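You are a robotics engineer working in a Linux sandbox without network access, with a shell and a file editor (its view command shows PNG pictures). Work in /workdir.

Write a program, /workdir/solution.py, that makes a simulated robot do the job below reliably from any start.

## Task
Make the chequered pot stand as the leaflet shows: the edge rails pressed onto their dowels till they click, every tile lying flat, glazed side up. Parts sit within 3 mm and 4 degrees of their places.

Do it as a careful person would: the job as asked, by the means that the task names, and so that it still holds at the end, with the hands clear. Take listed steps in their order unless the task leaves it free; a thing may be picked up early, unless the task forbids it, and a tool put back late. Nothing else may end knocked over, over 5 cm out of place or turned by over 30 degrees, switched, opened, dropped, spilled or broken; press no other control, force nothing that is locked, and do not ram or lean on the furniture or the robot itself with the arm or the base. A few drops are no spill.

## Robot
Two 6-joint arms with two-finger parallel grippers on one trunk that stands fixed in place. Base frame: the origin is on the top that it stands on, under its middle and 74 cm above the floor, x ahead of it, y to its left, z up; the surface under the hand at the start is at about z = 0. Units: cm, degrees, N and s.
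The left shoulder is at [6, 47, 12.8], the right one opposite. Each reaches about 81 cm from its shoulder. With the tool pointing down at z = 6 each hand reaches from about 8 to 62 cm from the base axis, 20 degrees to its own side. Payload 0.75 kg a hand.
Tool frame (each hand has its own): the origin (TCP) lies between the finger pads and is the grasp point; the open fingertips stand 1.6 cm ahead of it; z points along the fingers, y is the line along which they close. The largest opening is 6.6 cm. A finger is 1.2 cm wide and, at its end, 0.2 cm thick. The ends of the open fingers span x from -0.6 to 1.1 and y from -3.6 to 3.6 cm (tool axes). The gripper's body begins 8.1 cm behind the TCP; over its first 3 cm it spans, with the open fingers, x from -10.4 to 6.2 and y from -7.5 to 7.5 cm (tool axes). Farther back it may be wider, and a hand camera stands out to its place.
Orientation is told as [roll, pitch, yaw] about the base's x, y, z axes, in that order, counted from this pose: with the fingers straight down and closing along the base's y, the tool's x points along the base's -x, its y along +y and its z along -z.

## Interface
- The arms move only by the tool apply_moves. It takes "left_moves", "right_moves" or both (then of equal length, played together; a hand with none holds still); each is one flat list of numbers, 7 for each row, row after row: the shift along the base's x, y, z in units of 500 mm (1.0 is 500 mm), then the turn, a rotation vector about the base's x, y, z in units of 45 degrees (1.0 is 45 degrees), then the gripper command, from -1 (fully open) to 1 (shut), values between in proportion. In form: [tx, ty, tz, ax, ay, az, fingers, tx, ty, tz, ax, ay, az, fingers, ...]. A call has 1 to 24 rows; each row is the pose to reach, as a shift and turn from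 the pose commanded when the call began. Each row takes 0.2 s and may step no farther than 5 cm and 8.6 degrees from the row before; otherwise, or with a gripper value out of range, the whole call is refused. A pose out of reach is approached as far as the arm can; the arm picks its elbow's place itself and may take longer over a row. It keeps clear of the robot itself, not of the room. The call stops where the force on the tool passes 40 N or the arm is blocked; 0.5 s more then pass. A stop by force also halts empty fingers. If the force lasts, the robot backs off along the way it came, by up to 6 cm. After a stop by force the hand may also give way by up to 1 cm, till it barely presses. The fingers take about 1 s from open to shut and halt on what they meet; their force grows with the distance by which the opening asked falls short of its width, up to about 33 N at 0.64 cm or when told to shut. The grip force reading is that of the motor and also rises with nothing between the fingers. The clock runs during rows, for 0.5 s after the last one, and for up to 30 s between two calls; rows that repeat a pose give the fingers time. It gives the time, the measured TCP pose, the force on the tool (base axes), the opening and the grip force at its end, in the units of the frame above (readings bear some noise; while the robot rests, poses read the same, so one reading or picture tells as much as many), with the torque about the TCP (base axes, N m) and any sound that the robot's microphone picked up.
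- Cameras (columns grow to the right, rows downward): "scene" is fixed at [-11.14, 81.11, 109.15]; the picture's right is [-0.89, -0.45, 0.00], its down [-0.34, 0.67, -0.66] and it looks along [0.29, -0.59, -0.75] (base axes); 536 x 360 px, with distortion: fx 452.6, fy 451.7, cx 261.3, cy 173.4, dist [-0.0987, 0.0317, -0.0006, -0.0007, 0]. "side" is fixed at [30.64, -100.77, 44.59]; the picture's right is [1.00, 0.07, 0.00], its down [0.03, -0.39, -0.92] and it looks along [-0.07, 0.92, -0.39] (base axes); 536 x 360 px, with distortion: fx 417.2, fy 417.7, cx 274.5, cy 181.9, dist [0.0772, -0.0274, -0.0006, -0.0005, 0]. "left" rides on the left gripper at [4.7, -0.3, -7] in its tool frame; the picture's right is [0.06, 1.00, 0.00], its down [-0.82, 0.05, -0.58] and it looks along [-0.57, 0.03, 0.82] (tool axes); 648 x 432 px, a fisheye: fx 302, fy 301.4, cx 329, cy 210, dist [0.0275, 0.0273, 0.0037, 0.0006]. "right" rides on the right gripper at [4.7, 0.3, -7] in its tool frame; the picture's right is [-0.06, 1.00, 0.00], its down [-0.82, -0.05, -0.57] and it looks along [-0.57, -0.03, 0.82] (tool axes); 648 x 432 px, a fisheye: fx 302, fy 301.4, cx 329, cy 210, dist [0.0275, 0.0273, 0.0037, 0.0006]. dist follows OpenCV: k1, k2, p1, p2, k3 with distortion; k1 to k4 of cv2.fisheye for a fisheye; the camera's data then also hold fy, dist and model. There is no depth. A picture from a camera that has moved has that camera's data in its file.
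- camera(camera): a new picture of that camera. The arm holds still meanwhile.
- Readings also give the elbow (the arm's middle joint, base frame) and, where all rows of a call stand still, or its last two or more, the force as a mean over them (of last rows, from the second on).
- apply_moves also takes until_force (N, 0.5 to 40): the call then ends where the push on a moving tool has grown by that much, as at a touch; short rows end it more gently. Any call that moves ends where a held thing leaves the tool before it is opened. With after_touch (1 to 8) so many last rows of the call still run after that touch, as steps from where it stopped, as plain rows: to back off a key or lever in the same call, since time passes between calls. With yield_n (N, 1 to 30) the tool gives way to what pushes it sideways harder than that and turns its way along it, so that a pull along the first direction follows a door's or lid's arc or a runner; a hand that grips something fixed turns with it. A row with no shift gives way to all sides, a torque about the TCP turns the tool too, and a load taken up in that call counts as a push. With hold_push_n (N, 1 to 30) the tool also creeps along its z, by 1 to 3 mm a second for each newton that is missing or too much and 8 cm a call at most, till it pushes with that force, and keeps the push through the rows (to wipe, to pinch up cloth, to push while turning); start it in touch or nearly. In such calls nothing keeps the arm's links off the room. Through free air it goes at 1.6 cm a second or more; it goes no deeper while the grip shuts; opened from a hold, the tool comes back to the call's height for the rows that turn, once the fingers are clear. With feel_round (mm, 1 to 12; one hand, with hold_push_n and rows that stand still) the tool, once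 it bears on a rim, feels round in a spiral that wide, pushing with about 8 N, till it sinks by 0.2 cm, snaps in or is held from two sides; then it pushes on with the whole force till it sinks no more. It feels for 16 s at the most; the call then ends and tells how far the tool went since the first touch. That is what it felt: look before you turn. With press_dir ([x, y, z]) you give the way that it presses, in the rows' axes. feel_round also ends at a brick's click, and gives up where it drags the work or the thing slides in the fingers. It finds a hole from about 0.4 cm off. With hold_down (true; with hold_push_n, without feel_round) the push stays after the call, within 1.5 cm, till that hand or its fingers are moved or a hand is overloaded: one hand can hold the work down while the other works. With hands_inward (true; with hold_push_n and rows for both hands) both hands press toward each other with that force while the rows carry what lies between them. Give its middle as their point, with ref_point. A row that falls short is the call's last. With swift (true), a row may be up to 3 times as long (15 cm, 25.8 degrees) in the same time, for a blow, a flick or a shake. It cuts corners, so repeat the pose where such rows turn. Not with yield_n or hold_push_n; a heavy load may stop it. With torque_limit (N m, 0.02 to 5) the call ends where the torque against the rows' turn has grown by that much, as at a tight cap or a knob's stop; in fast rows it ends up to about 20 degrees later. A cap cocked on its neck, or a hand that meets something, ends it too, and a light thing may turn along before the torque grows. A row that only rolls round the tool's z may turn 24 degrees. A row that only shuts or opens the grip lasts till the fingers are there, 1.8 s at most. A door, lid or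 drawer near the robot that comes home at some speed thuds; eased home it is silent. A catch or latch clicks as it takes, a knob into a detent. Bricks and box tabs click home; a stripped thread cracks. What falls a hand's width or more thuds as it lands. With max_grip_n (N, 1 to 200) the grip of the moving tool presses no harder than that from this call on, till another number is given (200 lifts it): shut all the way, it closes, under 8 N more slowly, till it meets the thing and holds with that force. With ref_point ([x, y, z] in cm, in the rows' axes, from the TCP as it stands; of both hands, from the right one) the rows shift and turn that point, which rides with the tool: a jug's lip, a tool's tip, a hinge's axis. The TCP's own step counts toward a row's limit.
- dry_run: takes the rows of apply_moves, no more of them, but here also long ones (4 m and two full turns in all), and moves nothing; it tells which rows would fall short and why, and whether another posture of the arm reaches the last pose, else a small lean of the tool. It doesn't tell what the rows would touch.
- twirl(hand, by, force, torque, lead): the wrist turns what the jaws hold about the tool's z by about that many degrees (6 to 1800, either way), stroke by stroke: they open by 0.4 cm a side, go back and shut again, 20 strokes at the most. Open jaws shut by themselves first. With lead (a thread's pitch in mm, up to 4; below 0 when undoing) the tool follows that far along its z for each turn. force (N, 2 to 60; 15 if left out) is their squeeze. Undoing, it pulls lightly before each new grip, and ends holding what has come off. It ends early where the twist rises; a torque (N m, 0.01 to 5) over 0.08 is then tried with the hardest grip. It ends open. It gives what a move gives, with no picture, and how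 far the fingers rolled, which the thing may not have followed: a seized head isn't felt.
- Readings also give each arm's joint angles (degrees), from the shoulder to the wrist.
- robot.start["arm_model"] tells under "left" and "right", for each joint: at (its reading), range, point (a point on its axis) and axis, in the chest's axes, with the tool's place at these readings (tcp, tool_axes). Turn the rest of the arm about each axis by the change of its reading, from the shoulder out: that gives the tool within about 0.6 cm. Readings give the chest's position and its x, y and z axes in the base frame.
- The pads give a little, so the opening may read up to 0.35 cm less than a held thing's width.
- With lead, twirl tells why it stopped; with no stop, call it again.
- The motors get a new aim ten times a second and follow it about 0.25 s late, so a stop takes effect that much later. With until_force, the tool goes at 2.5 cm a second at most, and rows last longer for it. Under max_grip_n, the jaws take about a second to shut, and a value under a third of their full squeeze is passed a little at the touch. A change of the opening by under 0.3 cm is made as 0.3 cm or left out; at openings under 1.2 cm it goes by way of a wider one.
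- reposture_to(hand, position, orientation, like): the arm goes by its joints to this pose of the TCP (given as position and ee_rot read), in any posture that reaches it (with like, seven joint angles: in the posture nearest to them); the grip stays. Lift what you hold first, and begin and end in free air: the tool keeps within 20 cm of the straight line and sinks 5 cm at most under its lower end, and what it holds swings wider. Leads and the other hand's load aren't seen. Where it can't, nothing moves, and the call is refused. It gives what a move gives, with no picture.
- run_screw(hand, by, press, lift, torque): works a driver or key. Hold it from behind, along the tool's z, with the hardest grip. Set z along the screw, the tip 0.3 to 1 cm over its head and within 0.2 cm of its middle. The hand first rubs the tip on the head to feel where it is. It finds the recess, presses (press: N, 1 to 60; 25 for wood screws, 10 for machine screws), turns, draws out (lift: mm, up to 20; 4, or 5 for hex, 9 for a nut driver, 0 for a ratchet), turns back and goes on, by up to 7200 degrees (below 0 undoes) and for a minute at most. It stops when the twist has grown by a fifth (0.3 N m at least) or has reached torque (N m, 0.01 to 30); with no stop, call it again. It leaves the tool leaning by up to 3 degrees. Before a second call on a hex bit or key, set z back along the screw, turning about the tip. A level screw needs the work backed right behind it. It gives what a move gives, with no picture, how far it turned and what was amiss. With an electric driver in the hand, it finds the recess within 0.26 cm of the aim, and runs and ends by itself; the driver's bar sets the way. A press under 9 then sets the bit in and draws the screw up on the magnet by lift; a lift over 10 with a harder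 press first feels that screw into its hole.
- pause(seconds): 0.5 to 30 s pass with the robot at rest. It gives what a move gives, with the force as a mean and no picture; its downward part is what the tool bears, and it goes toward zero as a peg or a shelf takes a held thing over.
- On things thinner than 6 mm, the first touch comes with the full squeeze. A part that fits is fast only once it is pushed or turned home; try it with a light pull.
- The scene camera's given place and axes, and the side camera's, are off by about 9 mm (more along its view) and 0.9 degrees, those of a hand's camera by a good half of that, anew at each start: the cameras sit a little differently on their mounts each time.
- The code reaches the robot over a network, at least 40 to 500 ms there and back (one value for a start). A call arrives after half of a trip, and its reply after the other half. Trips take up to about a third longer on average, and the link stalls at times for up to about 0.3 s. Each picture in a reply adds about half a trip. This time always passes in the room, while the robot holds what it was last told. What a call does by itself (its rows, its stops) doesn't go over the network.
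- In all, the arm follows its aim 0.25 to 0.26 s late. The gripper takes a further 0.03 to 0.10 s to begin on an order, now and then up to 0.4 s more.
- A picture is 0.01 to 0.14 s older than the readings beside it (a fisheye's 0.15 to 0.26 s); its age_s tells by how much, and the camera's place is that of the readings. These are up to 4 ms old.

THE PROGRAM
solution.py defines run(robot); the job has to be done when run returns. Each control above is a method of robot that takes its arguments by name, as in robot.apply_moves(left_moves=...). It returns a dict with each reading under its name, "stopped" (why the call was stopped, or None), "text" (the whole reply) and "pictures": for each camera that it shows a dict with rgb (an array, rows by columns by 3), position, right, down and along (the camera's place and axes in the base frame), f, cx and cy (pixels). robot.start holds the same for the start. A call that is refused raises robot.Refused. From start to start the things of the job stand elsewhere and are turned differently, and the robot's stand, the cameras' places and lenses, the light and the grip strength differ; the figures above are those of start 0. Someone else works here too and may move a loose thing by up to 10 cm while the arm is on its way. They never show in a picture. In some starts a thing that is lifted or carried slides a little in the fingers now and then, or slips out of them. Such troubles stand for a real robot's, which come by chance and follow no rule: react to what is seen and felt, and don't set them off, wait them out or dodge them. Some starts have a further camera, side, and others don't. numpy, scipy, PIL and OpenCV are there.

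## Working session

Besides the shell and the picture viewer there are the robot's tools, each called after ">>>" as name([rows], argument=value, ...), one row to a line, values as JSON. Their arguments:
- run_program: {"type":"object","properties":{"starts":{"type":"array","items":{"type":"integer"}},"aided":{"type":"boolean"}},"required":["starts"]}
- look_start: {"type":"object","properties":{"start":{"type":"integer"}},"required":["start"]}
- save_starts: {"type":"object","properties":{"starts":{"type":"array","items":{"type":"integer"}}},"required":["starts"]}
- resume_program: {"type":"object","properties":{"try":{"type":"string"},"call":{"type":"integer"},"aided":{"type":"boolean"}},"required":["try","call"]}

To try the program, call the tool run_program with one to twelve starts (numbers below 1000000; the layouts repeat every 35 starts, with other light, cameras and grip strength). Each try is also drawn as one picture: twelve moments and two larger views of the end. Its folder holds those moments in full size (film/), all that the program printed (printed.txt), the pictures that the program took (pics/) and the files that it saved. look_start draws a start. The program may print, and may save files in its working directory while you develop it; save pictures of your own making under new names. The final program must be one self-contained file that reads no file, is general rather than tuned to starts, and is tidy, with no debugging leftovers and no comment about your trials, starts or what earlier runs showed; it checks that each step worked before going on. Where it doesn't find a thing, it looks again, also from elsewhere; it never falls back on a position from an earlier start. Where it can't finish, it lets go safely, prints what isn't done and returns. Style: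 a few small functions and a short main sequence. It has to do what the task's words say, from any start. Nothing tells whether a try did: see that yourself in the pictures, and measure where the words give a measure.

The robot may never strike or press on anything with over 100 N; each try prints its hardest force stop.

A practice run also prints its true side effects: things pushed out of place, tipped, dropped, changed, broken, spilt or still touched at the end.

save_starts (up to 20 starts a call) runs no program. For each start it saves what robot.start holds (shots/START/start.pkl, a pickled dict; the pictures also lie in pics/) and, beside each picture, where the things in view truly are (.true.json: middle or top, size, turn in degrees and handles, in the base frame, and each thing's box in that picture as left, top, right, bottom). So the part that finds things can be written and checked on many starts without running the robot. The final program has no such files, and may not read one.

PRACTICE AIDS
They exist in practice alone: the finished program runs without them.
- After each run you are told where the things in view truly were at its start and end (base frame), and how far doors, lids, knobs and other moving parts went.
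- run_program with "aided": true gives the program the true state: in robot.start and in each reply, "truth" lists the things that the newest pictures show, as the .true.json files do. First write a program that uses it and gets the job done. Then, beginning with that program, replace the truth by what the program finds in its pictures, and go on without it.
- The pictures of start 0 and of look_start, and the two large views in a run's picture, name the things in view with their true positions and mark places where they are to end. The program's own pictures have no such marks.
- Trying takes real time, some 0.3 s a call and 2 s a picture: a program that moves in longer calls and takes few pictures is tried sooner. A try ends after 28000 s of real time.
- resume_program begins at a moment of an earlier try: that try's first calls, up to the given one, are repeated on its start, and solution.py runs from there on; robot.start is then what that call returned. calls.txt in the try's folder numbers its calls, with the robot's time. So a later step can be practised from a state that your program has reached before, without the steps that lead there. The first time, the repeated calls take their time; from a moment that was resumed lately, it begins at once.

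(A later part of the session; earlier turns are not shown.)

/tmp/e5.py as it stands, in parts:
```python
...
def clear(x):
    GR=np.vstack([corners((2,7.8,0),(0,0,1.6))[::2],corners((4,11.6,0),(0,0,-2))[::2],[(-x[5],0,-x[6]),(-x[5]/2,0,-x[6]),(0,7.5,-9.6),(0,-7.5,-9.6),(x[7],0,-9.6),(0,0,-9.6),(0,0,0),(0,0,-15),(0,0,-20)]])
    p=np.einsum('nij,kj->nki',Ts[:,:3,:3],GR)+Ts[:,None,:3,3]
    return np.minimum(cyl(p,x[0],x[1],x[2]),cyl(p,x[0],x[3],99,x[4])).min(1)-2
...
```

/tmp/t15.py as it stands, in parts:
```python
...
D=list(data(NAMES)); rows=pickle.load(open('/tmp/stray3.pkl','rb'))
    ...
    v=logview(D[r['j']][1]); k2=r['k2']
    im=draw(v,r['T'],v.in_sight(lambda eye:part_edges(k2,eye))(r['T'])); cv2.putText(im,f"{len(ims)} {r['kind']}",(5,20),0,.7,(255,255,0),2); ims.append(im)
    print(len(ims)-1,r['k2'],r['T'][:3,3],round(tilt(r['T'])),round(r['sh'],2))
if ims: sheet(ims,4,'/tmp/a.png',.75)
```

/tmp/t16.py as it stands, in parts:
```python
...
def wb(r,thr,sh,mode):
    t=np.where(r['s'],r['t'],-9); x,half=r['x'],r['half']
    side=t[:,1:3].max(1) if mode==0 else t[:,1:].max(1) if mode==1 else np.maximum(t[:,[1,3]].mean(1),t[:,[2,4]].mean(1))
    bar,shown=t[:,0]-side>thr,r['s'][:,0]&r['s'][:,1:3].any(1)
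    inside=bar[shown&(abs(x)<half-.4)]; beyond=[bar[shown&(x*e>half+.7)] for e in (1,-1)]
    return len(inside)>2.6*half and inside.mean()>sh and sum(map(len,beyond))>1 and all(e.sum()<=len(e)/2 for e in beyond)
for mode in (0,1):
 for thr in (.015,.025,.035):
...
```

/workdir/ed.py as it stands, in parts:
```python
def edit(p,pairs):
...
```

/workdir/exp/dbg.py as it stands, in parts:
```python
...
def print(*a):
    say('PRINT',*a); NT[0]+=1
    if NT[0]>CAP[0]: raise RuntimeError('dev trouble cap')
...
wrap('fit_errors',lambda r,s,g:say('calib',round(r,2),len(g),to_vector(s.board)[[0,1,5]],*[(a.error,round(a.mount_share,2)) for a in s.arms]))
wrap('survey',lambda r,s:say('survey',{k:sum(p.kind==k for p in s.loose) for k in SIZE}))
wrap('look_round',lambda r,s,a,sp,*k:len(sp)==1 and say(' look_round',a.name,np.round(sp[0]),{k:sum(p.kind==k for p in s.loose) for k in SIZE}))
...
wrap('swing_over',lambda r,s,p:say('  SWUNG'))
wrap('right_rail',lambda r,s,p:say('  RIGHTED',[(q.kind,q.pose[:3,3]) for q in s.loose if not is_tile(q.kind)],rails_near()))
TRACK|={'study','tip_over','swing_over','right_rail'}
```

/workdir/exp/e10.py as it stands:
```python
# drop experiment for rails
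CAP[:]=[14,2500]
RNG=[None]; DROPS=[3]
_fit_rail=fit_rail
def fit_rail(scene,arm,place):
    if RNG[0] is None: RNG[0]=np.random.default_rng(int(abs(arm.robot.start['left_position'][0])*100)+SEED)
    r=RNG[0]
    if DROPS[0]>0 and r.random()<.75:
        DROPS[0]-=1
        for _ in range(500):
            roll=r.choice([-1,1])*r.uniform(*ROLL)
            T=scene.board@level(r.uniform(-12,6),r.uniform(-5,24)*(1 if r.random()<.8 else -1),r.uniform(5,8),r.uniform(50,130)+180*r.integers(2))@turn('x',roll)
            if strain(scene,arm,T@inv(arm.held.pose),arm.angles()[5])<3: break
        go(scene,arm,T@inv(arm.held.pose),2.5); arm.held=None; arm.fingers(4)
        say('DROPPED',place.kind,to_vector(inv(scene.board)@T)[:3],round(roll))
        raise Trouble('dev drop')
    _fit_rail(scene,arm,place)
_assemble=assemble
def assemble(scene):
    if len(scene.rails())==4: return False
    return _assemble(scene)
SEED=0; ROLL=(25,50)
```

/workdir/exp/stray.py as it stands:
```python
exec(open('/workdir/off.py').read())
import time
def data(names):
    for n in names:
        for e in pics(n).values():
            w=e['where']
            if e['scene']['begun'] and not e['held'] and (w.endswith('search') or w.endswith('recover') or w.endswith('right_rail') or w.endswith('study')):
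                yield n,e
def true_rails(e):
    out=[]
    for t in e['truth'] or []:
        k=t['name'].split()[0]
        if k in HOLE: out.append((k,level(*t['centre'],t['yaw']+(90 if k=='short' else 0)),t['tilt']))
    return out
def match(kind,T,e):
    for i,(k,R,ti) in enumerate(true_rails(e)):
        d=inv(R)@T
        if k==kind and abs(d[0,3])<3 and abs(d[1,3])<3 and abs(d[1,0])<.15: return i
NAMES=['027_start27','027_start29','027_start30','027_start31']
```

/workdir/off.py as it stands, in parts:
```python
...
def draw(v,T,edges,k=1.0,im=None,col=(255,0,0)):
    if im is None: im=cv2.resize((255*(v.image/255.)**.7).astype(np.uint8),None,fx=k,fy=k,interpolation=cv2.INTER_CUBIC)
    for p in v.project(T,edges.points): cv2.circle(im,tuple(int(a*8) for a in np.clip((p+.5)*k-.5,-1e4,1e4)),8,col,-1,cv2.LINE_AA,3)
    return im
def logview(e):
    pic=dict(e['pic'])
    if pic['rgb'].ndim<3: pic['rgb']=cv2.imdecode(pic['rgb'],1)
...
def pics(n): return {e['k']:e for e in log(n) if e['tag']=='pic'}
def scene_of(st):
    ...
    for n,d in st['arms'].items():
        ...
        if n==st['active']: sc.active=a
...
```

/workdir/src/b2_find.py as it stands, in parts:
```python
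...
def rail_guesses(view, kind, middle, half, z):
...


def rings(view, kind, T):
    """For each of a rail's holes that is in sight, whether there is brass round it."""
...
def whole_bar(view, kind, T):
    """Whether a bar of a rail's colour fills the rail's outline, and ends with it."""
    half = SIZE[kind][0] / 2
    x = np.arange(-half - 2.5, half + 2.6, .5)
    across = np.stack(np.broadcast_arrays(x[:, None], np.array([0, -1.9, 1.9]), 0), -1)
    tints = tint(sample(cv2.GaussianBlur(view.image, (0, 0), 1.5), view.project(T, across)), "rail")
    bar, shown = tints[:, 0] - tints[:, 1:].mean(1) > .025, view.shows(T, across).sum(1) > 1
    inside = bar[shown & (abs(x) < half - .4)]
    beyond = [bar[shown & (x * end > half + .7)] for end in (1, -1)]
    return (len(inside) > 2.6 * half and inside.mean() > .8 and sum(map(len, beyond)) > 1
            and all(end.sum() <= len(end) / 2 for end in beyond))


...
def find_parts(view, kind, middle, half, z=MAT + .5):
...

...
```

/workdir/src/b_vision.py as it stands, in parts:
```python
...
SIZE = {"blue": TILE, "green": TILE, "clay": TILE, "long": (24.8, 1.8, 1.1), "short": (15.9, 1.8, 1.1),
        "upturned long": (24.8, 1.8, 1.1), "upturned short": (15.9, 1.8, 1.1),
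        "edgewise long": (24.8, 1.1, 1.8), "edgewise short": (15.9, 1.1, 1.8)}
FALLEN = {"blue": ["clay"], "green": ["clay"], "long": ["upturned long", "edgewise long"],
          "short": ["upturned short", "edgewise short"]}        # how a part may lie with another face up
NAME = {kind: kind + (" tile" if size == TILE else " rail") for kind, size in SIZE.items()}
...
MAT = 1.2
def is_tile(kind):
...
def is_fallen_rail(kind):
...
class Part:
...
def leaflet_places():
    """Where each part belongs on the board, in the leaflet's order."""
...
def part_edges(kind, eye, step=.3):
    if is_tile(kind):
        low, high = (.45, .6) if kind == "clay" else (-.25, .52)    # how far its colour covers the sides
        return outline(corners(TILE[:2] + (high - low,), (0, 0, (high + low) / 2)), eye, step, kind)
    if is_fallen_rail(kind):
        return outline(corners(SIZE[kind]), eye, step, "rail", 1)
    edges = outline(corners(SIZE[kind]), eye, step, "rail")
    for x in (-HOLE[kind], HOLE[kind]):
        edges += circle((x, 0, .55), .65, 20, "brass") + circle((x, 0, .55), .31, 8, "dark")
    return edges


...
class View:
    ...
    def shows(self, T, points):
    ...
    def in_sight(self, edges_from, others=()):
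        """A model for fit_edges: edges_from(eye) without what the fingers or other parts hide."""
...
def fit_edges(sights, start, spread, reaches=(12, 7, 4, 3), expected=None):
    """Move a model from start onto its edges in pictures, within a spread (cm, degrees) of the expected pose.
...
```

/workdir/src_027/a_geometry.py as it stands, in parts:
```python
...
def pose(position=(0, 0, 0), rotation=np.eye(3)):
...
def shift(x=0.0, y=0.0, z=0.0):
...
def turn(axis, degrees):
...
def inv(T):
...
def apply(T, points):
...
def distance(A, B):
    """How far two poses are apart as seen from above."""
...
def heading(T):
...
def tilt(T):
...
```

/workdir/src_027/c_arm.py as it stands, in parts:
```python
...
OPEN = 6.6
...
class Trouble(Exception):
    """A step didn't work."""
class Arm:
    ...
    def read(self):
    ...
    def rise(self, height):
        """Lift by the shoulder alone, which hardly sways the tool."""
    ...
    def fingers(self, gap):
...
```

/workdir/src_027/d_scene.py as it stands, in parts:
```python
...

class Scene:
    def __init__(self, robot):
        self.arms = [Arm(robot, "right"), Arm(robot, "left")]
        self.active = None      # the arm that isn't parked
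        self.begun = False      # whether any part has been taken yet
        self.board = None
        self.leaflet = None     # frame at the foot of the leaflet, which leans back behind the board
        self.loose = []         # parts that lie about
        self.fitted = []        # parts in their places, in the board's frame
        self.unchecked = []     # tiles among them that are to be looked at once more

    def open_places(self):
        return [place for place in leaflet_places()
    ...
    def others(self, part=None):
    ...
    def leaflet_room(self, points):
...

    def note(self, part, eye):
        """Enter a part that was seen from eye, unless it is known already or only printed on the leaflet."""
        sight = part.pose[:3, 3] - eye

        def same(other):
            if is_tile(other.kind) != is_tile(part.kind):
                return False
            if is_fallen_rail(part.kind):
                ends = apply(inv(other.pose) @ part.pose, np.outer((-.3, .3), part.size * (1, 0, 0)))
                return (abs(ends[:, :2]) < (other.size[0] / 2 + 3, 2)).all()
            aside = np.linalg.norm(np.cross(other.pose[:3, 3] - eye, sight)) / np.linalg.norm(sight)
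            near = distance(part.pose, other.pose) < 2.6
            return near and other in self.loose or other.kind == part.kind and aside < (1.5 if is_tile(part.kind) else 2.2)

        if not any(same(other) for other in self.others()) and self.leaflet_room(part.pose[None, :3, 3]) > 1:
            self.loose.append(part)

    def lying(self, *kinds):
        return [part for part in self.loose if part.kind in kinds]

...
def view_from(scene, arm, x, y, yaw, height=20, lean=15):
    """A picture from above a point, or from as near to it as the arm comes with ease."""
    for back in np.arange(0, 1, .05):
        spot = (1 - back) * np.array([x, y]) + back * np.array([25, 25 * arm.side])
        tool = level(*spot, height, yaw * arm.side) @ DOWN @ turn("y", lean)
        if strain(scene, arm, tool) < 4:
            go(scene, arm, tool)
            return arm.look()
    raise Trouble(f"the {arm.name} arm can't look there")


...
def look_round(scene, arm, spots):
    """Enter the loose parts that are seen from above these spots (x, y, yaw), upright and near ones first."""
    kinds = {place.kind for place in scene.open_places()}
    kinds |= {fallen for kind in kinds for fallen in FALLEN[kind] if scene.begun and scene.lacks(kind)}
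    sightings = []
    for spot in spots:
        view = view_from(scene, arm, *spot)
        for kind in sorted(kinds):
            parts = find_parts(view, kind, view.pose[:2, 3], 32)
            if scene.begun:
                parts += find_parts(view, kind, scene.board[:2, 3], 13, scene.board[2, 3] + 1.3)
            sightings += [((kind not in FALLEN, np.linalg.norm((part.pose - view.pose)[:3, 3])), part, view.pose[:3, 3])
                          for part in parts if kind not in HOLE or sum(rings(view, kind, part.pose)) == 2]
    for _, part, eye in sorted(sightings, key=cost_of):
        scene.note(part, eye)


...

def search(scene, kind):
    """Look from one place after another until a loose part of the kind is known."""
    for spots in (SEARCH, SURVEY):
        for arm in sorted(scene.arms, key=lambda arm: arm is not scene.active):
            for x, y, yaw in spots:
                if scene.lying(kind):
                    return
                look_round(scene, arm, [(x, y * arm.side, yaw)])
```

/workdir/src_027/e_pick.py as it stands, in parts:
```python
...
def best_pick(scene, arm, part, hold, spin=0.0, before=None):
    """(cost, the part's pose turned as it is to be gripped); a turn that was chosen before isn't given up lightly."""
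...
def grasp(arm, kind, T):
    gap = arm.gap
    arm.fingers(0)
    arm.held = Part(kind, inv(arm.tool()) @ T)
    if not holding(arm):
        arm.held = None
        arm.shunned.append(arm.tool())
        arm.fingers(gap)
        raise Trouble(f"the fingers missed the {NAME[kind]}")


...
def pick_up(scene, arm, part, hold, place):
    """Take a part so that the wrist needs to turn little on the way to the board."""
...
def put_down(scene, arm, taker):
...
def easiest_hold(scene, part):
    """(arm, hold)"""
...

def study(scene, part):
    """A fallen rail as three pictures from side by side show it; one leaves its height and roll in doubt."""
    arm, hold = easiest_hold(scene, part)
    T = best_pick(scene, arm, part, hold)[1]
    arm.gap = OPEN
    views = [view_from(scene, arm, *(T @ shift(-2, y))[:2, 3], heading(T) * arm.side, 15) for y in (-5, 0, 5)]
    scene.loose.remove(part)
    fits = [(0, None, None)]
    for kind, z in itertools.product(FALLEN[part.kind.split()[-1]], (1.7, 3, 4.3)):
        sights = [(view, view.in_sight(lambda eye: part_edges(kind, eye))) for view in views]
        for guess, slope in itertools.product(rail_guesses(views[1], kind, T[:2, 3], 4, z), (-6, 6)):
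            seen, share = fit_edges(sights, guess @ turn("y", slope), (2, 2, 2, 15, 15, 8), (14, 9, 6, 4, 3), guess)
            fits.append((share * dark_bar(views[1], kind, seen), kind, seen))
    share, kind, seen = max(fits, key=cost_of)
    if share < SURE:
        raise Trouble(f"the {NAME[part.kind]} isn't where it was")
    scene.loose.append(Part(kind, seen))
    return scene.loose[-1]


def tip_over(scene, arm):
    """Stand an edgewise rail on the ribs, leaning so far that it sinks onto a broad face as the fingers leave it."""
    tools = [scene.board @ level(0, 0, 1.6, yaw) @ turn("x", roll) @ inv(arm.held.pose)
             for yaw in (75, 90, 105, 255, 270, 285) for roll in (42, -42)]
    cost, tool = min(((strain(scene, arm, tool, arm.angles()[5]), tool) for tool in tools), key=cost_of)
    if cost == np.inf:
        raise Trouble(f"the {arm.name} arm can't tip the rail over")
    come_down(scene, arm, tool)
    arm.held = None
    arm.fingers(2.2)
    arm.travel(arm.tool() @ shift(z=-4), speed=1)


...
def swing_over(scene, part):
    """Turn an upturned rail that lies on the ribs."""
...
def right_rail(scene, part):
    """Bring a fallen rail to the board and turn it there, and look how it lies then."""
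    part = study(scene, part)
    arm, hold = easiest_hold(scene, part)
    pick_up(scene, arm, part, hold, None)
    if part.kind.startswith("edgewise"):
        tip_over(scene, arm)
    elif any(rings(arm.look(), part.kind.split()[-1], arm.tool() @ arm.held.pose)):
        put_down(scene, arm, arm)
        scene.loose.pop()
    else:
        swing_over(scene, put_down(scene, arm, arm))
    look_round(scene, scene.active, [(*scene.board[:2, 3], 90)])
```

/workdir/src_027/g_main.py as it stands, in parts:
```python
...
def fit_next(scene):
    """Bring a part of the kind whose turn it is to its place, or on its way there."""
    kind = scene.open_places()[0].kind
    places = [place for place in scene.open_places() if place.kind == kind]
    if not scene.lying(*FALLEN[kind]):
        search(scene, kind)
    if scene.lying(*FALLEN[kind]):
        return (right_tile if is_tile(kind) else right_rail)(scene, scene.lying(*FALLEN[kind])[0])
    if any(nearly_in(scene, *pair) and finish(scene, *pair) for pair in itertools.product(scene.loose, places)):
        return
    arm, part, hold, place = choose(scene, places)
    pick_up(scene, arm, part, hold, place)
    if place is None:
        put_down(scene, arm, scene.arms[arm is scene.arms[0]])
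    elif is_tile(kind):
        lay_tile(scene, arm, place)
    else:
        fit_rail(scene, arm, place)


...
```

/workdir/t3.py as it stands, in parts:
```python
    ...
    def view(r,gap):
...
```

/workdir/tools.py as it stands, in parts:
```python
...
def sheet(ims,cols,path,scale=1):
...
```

```bash
cd /workdir && cat > /tmp/t17.py <<'E'
exec(open('/tmp/t16.py').read().split("for mode in")[0])
good=[r for r in rows if r['sh']>.6 and wb(r,.025,.8,1)]
F=list({(r['j'],r['kind'],*np.round(r['T'][:2,3]/4)):r for r in good if r['lead'] is None}.values())
ims=[]
for r in F[:16]:
    v=logview(D[r['j']][1]); k2=r['k2']
    im=draw(v,r['T'],v.in_sight(lambda eye:part_edges(k2,eye))(r['T'])); cv2.putText(im,f"{len(ims)} {r['kind']}",(5,20),0,.7,(255,255,0),2); ims.append(im)
    print(len(ims)-1,r['k2'],r['T'][:3,3],round(tilt(r['T'])),round(r['sh'],2))
if ims: sheet(ims,4,'/tmp/a.png',.7)
E
python3 /tmp/t17.py
```

```text
0 upturned long [ 50.89 -16.22   5.54] 2 0.7
1 upturned short [ 50.81 -20.75   5.61] 1 0.72
2 upturned long [ 38.22 -28.76   3.24] 4 0.88
3 upturned long [ 32.11 -14.77   4.52] 1 0.61
4 upturned short [ 26.69 -16.98   0.02] 2 0.88
5 upturned long [27.8  -5.26  2.59] 2 0.93
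6 edgewise long [29.05 -3.42  1.49] 0 0.97
7 edgewise long [27.88 -4.73  2.67] 3 0.89
8 upturned long [26.84 -5.45  4.52] 0 0.96
9 upturned long [27.84 -5.37  3.41] 0 0.97
10 edgewise long [28.39 -3.84  5.52] 4 0.92
11 edgewise long [28.41 -0.71  5.64] 4 0.84
12 edgewise long [35.6  11.21  5.38] 3 0.75
13 edgewise long [ 50.97 -14.61   4.97] 7 0.94
14 edgewise long [ 50.99 -10.73   4.61] 7 0.97
15 edgewise long [51.2  -7.22  3.65] 9 0.96
```

View /tmp/a.png

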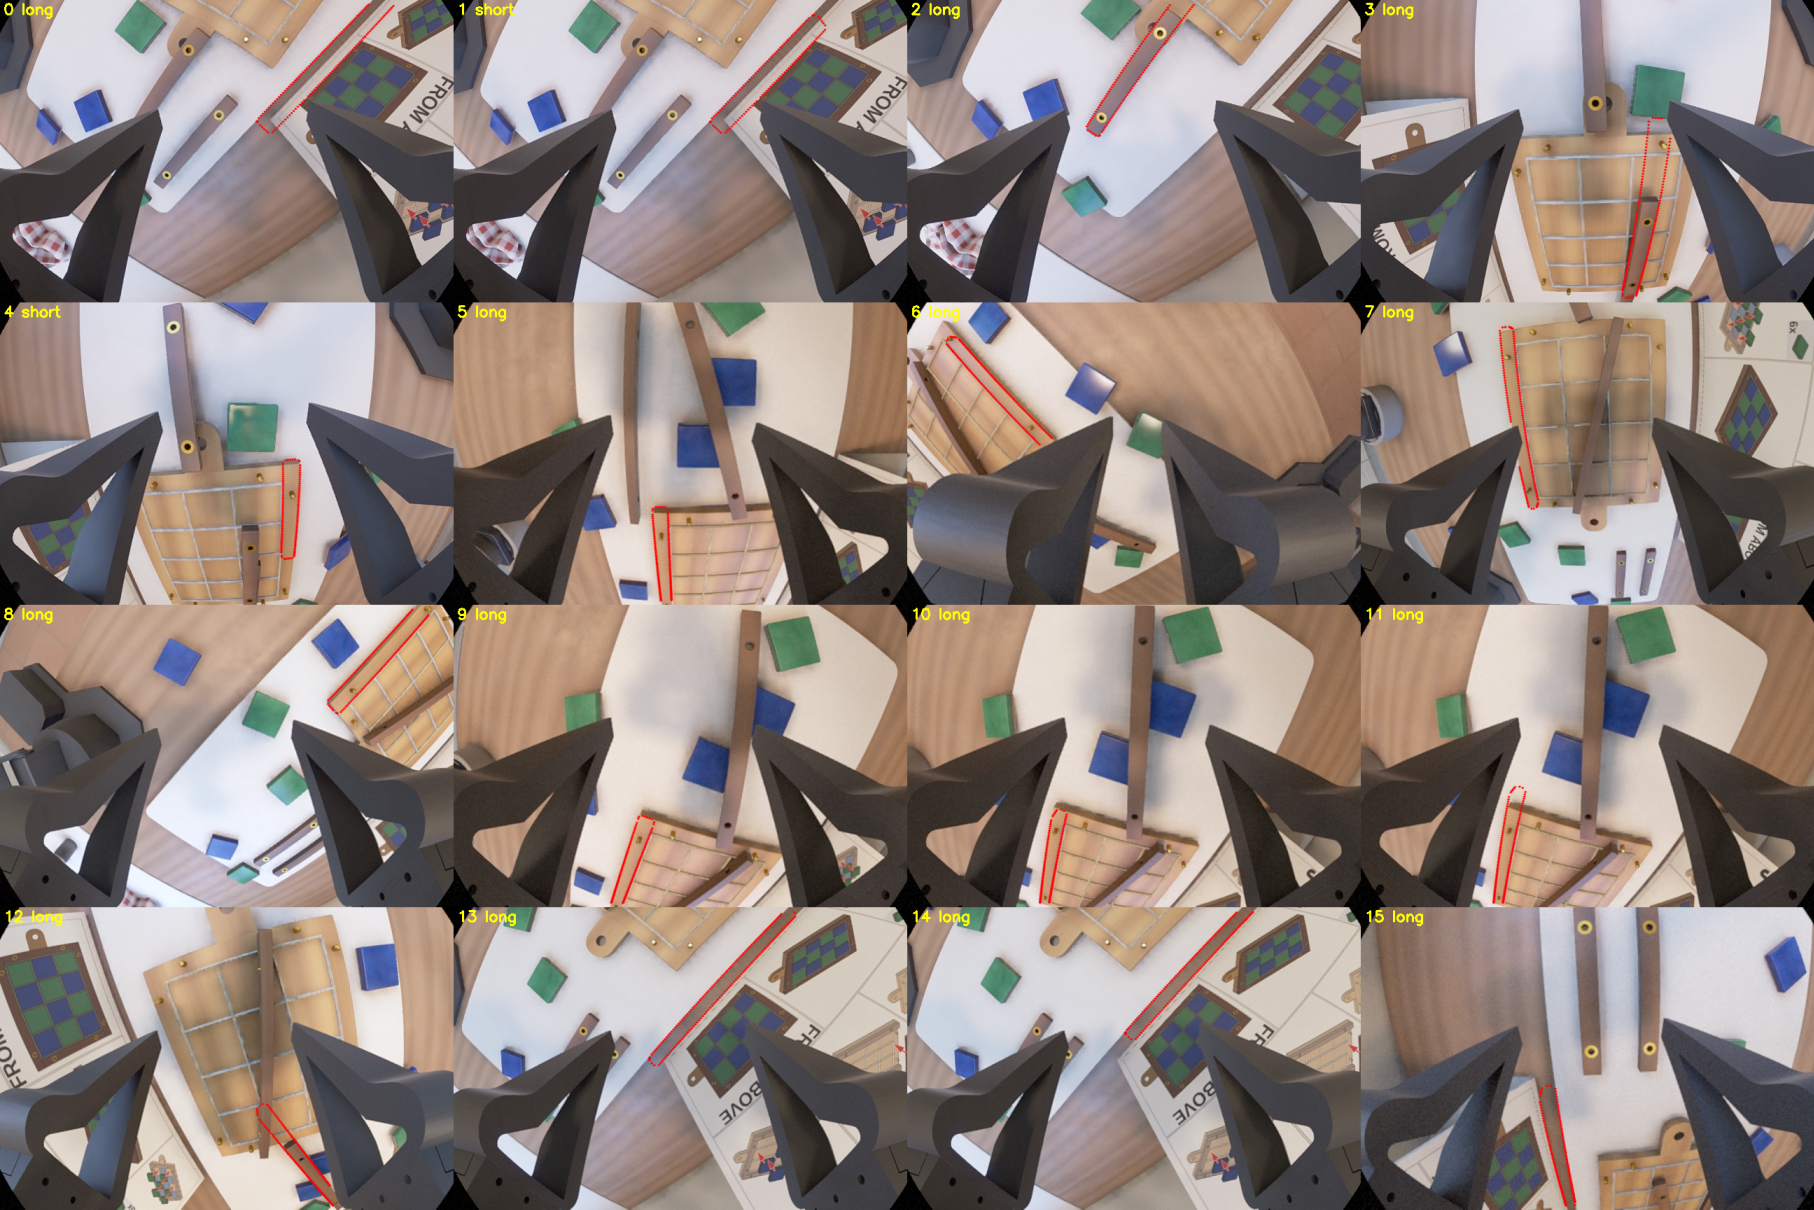

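```bash
cd /workdir && cat > /tmp/e.py <<'E'
from ed import edit
edit('b2_find.py',[
('np.array([0, -1.9, 1.9]), 0), -1)','np.array([0, -1.9, 1.9, -2.8, 2.8]), 0), -1)'),
('''    bar, shown = tints[:, 0] - tints[:, 1:].mean(1) > .025, view.shows(T, across).sum(1) > 1
''','''    seen = view.shows(T, across)
    bar, shown = tints[:, 0] - np.where(seen, tints, -9)[:, 1:].max(1) > .025, seen[:, 0] & seen[:, 1:3].any(1)
'''),
('inside.mean() > .8 and','inside.mean() > .77 and'),
])
edit('d_scene.py',[
('''        self.unchecked = []     # tiles among them that are to be looked at once more
''','''        self.unchecked = []     # tiles among them that are to be looked at once more
        self.mistaken = []      # what has been taken for a fallen rail and isn't one
'''),
(('    def note(','    def lying'),'''    def note(self, part, eye):
        """Enter a part that was seen from eye, unless it is known already or only printed on the leaflet."""
        known, room = self.others(), self.leaflet_room(part.pose[None, :3, 3]) - 1
        if is_fallen_rail(part.kind):       # the board's bare margins and the leaflet's foot look like rails
            known += self.mistaken + [Part(place.kind, self.board @ place.pose) for place in leaflet_places()]
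            room = self.leaflet_room(part.pose[None, :3, 3] * (1, 1, 0)) - 2.5
        if room > 0 and not any(same(part, other, eye, other in self.loose) for other in known):
            self.loose.append(part)

'''),
('''class Scene:
''','''def same(part, other, eye, loose):
    """Whether a part that is seen from eye is one that is known, perhaps at another height."""
    if is_tile(other.kind) != is_tile(part.kind):
        return False
    if is_fallen_rail(part.kind):
        sights = apply(part.pose, np.outer(np.linspace(-.4, .4, 5), part.size * (1, 0, 0))) - eye
        points = apply(inv(other.pose), eye + sights * (other.pose[2, 3] - eye[2]) / sights[:, 2:])
        return (abs(points[:, :2]) < (other.size[0] / 2 + 2, 1.6)).all(1).mean() > .5
    sight = part.pose[:3, 3] - eye
    aside = np.linalg.norm(np.cross(other.pose[:3, 3] - eye, sight)) / np.linalg.norm(sight)
    near = distance(part.pose, other.pose) < 2.6
    return near and loose or other.kind == part.kind and aside < (1.5 if is_tile(part.kind) else 2.2)


class Scene:
'''),
('''    for back in np.arange(0, 1, .05):
''','''    arm.gap = arm.gap if arm.held else OPEN
    for back in np.arange(0, 1, .05):
'''),
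('''            if scene.begun:
                parts += find_parts(view, kind, scene.board[:2, 3], 13, scene.board[2, 3] + 1.3)
''','''            if is_fallen_rail(kind):
                parts += find_parts(view, kind, view.pose[:2, 3], 32, MAT + 2.5)
            elif scene.begun:
                parts += find_parts(view, kind, scene.board[:2, 3], 13, scene.board[2, 3] + 1.3)
'''),
('''                if scene.lying(kind):
                    return
                look_round(scene, arm, [(x, y * arm.side, yaw)])
''','''                if scene.lying(kind, *FALLEN[kind]):
                    return
                look_round(scene, arm, [(x, y * arm.side, yaw)])
    scene.mistaken.clear()
'''),
])
edit('g_main.py',[('''    if not scene.lying(*FALLEN[kind]):
        search(scene, kind)
''','''    search(scene, kind)
''')])
edit('e_pick.py',[
(('def study(','def tip_over'),'''def fit_stray(views, name, middle):
    """(share, kind, pose) of the rail near a point that fits several pictures best."""
    fits = [(0.0, None, None)]
    for kind, z in itertools.product(FALLEN[name], (1.7, 3, 4.3)):
        sights = [(view, view.in_sight(lambda eye: part_edges(kind, eye))) for view in views]
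        for guess, slope in itertools.product(rail_guesses(views[0], kind, middle, 6, z), (-6, 6)):
            T, share = fit_edges(sights, guess @ turn("y", slope), (2, 2, 2, 15, 15, 8), (14, 9, 6, 4, 3), guess)
            fits.append((share * np.sqrt(np.mean([whole_bar(view, kind, T) for view in views])), kind, T))
    share, kind, T = max(fits, key=cost_of)
    if share and tilt(T) > 45:
        kind, T = FALLEN[name][kind == FALLEN[name][0]], min((T @ turn("x", roll) for roll in (90, -90)), key=tilt)
    if kind == FALLEN[name][0] and any(any(rings(view, name, T)) for view in views):
        kind = name
    return share, kind, T


def study(scene, part):
    """A stray rail as three pictures from side by side show it; one leaves its height and roll in doubt."""
    arm, hold = easiest_hold(scene, part)
    T = best_pick(scene, arm, part, hold)[1]
    views = [view_from(scene, arm, *(T @ shift(-4, y))[:2, 3], heading(T) * arm.side, 17) for y in (0, -5, 5)]
    share, kind, T = fit_stray(views, part.kind.split()[-1], T[:2, 3])
    scene.loose.remove(part)
    if share < .5:
        scene.mistaken.append(part)
        raise Trouble(f"the {NAME[part.kind]} isn't where it was")
    scene.loose = [other for other in scene.loose if not is_fallen_rail(other.kind)] + [Part(kind, T)]
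    return scene.loose[-1]


'''),
('''for roll in (42, -42)]''','''for roll in (44, -44)]'''),
('''    arm.held = None
    arm.fingers(2.2)
''','''    arm.held = None
    arm.rise(-.8)
    arm.fingers(2.2)
'''),
(('''    part = study(scene, part)
''','''    look_round(scene, scene.active'''),'''    part = study(scene, part)
    if not is_fallen_rail(part.kind):
        return
    arm, hold = easiest_hold(scene, part)
    pick_up(scene, arm, part, hold, None)
    if part.kind.startswith("edgewise"):
        tip_over(scene, arm)
    else:
        swing_over(scene, put_down(scene, arm, arm))
'''),
])
E
python3 /tmp/e.py; ./mk.sh; cat > /tmp/t18.py <<'E'
exec(open('/workdir/exp/stray.py').read())
import multiprocessing as mp
cv2.setNumThreads(1)
J=[]
for n in sys.argv[1:]:
    S=[e for e in pics(n).values() if e['where'].endswith('study')]
    J+=[(n,S[i:i+3]) for i in range(0,len(S)-2,3)]
def work(a):
    n,S=a; sc=scene_of(S[0]['scene']); part=[p for p in sc.loose if is_fallen_rail(p.kind)][0]
    t0=time.time(); vs=[logview(S[i]) for i in ((1,0,2) if n<'028' else (0,1,2))]; sh,k,T=fit_stray(vs,part.kind.split()[-1],part.pose[:2,3])
    tr=min(true_rails(S[1]),key=lambda t:distance(t[1],part.pose))
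    return f"{n} {S[0]['call']} lead {part.kind} {part.pose[:3,3]} -> {sh:.2f} {k} {T is not None and (T[:3,3],round(heading(T)),round(tilt(T)))} | true {tr[0]} {tr[1][:3,3]} {heading(tr[1]):.0f} {tr[2]} t={time.time()-t0:.0f}"
with mp.Pool(2) as p: print('\n'.join(p.map(work,J,1)).replace('array',''))
E
OMP_NUM_THREADS=1 python3 /tmp/t18.py 027_start27 027_start29 027_start30 027_start31
```

```text
1683 solution.py
027_start27 151 lead upturned long [ 47.06 -23.56   1.31] -> 0.85 upturned long (([ 46.71, -29.54,   1.96]), 90, 1) | true short [ 47.  -27.    1.8] 90 0 t=7
027_start27 162 lead upturned long [ 41.33 -31.7    1.68] -> 0.00 None False | true short [ 41.5 -27.    1.8] 90 0 t=7
027_start27 175 lead upturned long [ 41.34 -22.85   1.55] -> 0.82 upturned long (([ 41.24, -28.83,   2.  ]), 90, 1) | true short [ 41.5 -27.    1.8] 90 0 t=6
027_start27 185 lead upturned long [ 47.03 -31.61   1.32] -> 0.64 upturned long (([ 46.72, -25.9 ,   1.86]), 90, 2) | true short [ 47.  -27.    1.8] 90 0 t=7
027_start27 195 lead upturned long [ 46.88 -22.87   1.34] -> 0.82 upturned long (([ 46.73, -28.88,   1.87]), 90, 1) | true short [ 47.  -27.    1.8] 90 0 t=6
027_start27 206 lead upturned long [ 41.39 -22.85   1.44] -> 0.78 upturned long (([ 41.24, -27.96,   1.91]), 90, 2) | true short [ 41.5 -27.    1.8] 90 0 t=6
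027_start27 217 lead upturned long [ 41.36 -31.49   1.49] -> 0.00 None False | true short [ 41.5 -27.    1.8] 90 0 t=7
027_start27 229 lead upturned long [ 46.66 -34.57   1.63] -> 0.00 None False | true short [ 47.  -27.    1.8] 90 0 t=6
027_start29 64 lead upturned long [34.89  4.88  4.34] -> 0.82 upturned long (([34.44,  5.68,  3.53]), 130, 10) | true long [32.3  7.6  3.4] -49 171 t=6
027_start29 130 lead upturned long [24.12 -8.56  3.78] -> 0.89 upturned long (([24.09, -8.88,  2.96]), 128, 12) | true long [24.1 -9.2  2.8] 129 168 t=6
027_start29 175 lead edgewise long [ 46.16 -32.46   2.49] -> 0.80 upturned long (([ 46.59, -38.46,   1.81]), 89, 1) | true short [ 47.  -37.    1.8] 90 0 t=7
027_start29 198 lead upturned long [ 46.84 -30.08   1.41] -> 0.39 upturned long (([ 46.66, -32.38,   1.79]), 89, 1) | true short [ 47.  -37.    1.8] 90 0 t=6
027_start29 213 lead upturned long [ 46.69 -41.62   1.36] -> 0.84 upturned long (([ 46.66, -35.09,   1.75]), 89, 1) | true short [ 47.  -37.    1.8] 90 0 t=5
027_start29 252 lead upturned long [ 46.62 -32.24   1.9 ] -> 0.00 None False | true short [ 39.1 -33.6   2.8] 96 8 t=5
027_start29 265 lead upturned long [ 37.94 -25.93   3.55] -> 0.34 upturned long (([ 38.49, -31.63,   3.17]), 96, 8) | true short [ 39.1 -33.6   2.8] 96 8 t=6
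027_start29 278 lead upturned long [ 39.01 -29.32   1.13] -> 0.37 upturned long (([ 38.68, -33.46,   2.99]), 96, 8) | true short [ 39.1 -33.6   2.8] 96 8 t=5
027_start30 81 lead edgewise long [25.07 17.88  1.73] -> 1.00 edgewise long (([24.98, 17.54,  2.22]), 88, 1) | true long [25.3 18.   2.1] 88 90 t=4
027_start30 155 lead upturned long [33.63 19.14  2.94] -> 0.96 upturned long (([32.68, 21.6 ,  2.88]), 107, 7) | true long [33.9 19.   3. ] -73 172 t=5
027_start30 165 lead upturned long [40.44 -8.51  0.76] -> 0.79 edgewise long (([37.83, -4.93,  4.35]), 75, 0) | true long [37.9 -5.   4.1] -105 90 t=7
027_start30 177 lead upturned long [ 46.97 -33.33   1.3 ] -> 0.00 None False | true short [ 47.  -37.    1.8] 90 0 t=6
027_start30 212 lead upturned long [ 41.33 -41.61   1.55] -> 0.00 None False | true short [ 41.5 -37.    1.8] 90 0 t=6
027_start30 224 lead upturned long [ 47.03 -41.73   1.2 ] -> 0.71 edgewise long (([ 41.  , -35.14,   1.73]), 90, 25) | true short [ 47.  -36.7   1.8] 90 0 t=6
027_start30 235 lead upturned long [37.7  -4.67  4.48] -> 0.68 edgewise long (([37.35, -5.12,  4.52]), 74, 1) | true long [37.7 -5.   4.1] -106 90 t=5
027_start30 248 lead edgewise long [ 51.4  -15.14   0.83] -> 0.38 long (([51.75, -9.35,  1.  ]), 91, 27) | true long [37.7 -5.   4.1] -106 90 t=6
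027_start30 267 lead edgewise long [ 51.4  -31.23   1.18] -> 0.00 None False | true short [ 47.  -36.7   1.8] 90 0 t=6
027_start31 116 lead upturned long [27.65 23.77  3.23] -> 0.80 long (([27.62, 23.67,  3.33]), 110, 41) | true long [27.6 23.8  3.3] 110 36 t=4
027_start31 188 lead upturned long [ 47.29 -20.52   1.41] -> 0.00 None False | true short [ 47.  -27.    1.8] 90 0 t=6
027_start31 200 lead upturned long [ 41.61 -23.11   1.67] -> 0.80 upturned long (([ 41.5 , -29.12,   2.11]), 90, 4) | true short [ 41.5 -27.    1.8] 90 0 t=6
027_start31 211 lead upturned long [ 41.59 -31.74   1.75] -> 0.00 None False | true short [ 41.5 -27.    1.8] 90 0 t=6
027_start31 223 lead upturned long [ 47.31 -32.05   1.38] -> 0.69 upturned long (([ 41.22, -26.6 ,   1.69]), 90, 4) | true short [ 47.  -27.    1.8] 90 0 t=6
027_start31 234 lead edgewise long [ 18.34 -19.44   1.8 ] -> 0.15 edgewise long (([ 19.  , -19.94,   3.23]), 90, 11) | true short [ 41.5 -27.    1.8] 90 0 t=3
027_start31 245 lead upturned long [ 46.87 -22.89   1.4 ] -> 0.79 upturned long (([ 46.98, -28.59,   2.05]), 90, 3) | true short [ 47.  -27.    1.8] 90 0 t=6
027_start31 257 lead upturned long [ 41.38 -22.94   1.33] -> 0.81 upturned long (([ 41.52, -28.95,   2.06]), 90, 3) | true short [ 41.5 -27.    1.8] 90 0 t=6
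027_start31 268 lead upturned long [ 46.62 -34.54   1.57] -> 0.00 None False | true short [ 47.  -27.    1.8] 90 0 t=6
```

```bash
cd /workdir && cat > /tmp/e.py <<'E'
from ed import edit
edit('e_pick.py',[
('''            fits.append((share * np.sqrt(np.mean([whole_bar(view, kind, T) for view in views])), kind, T))
''','''            ends = np.any([view.shows(T, np.outer((-.55, .55), (SIZE[kind][0], 0, 0))) for view in views], 0).sum()
            whole = np.mean([whole_bar(view, kind, T) for view in views])
            fits.append((share * np.sqrt(whole) * (.7 + .15 * ends), kind, T))
'''),
])
E
python3 /tmp/e.py; sed -i "s/{k:sum(p.kind==k for p in s.loose) for k in SIZE}/{k:len(s.lying(k)) for k in SIZE if s.lying(k)}/g" exp/dbg.py; sed -i "s/def rails_near(): return .*/def rails_near(): return [(t['name'][:1],*t['centre'],t['yaw'],t['tilt']) for t in TRUTH[0] or [] if 'rail' in t['name'] and t['centre'][2]>1.9]/; s/\[(q.kind,q.pose\[:3,3\]) for q in s.loose if not is_tile(q.kind)\]/[(q.kind,*q.pose[:3,3].round(1).tolist()) for q in s.loose if not is_tile(q.kind) and q.pose[2,3]>2.2]/" exp/dbg.py; ./mk.sh exp/dbg.py exp/e10.py
```

```text
1803 solution.py
```

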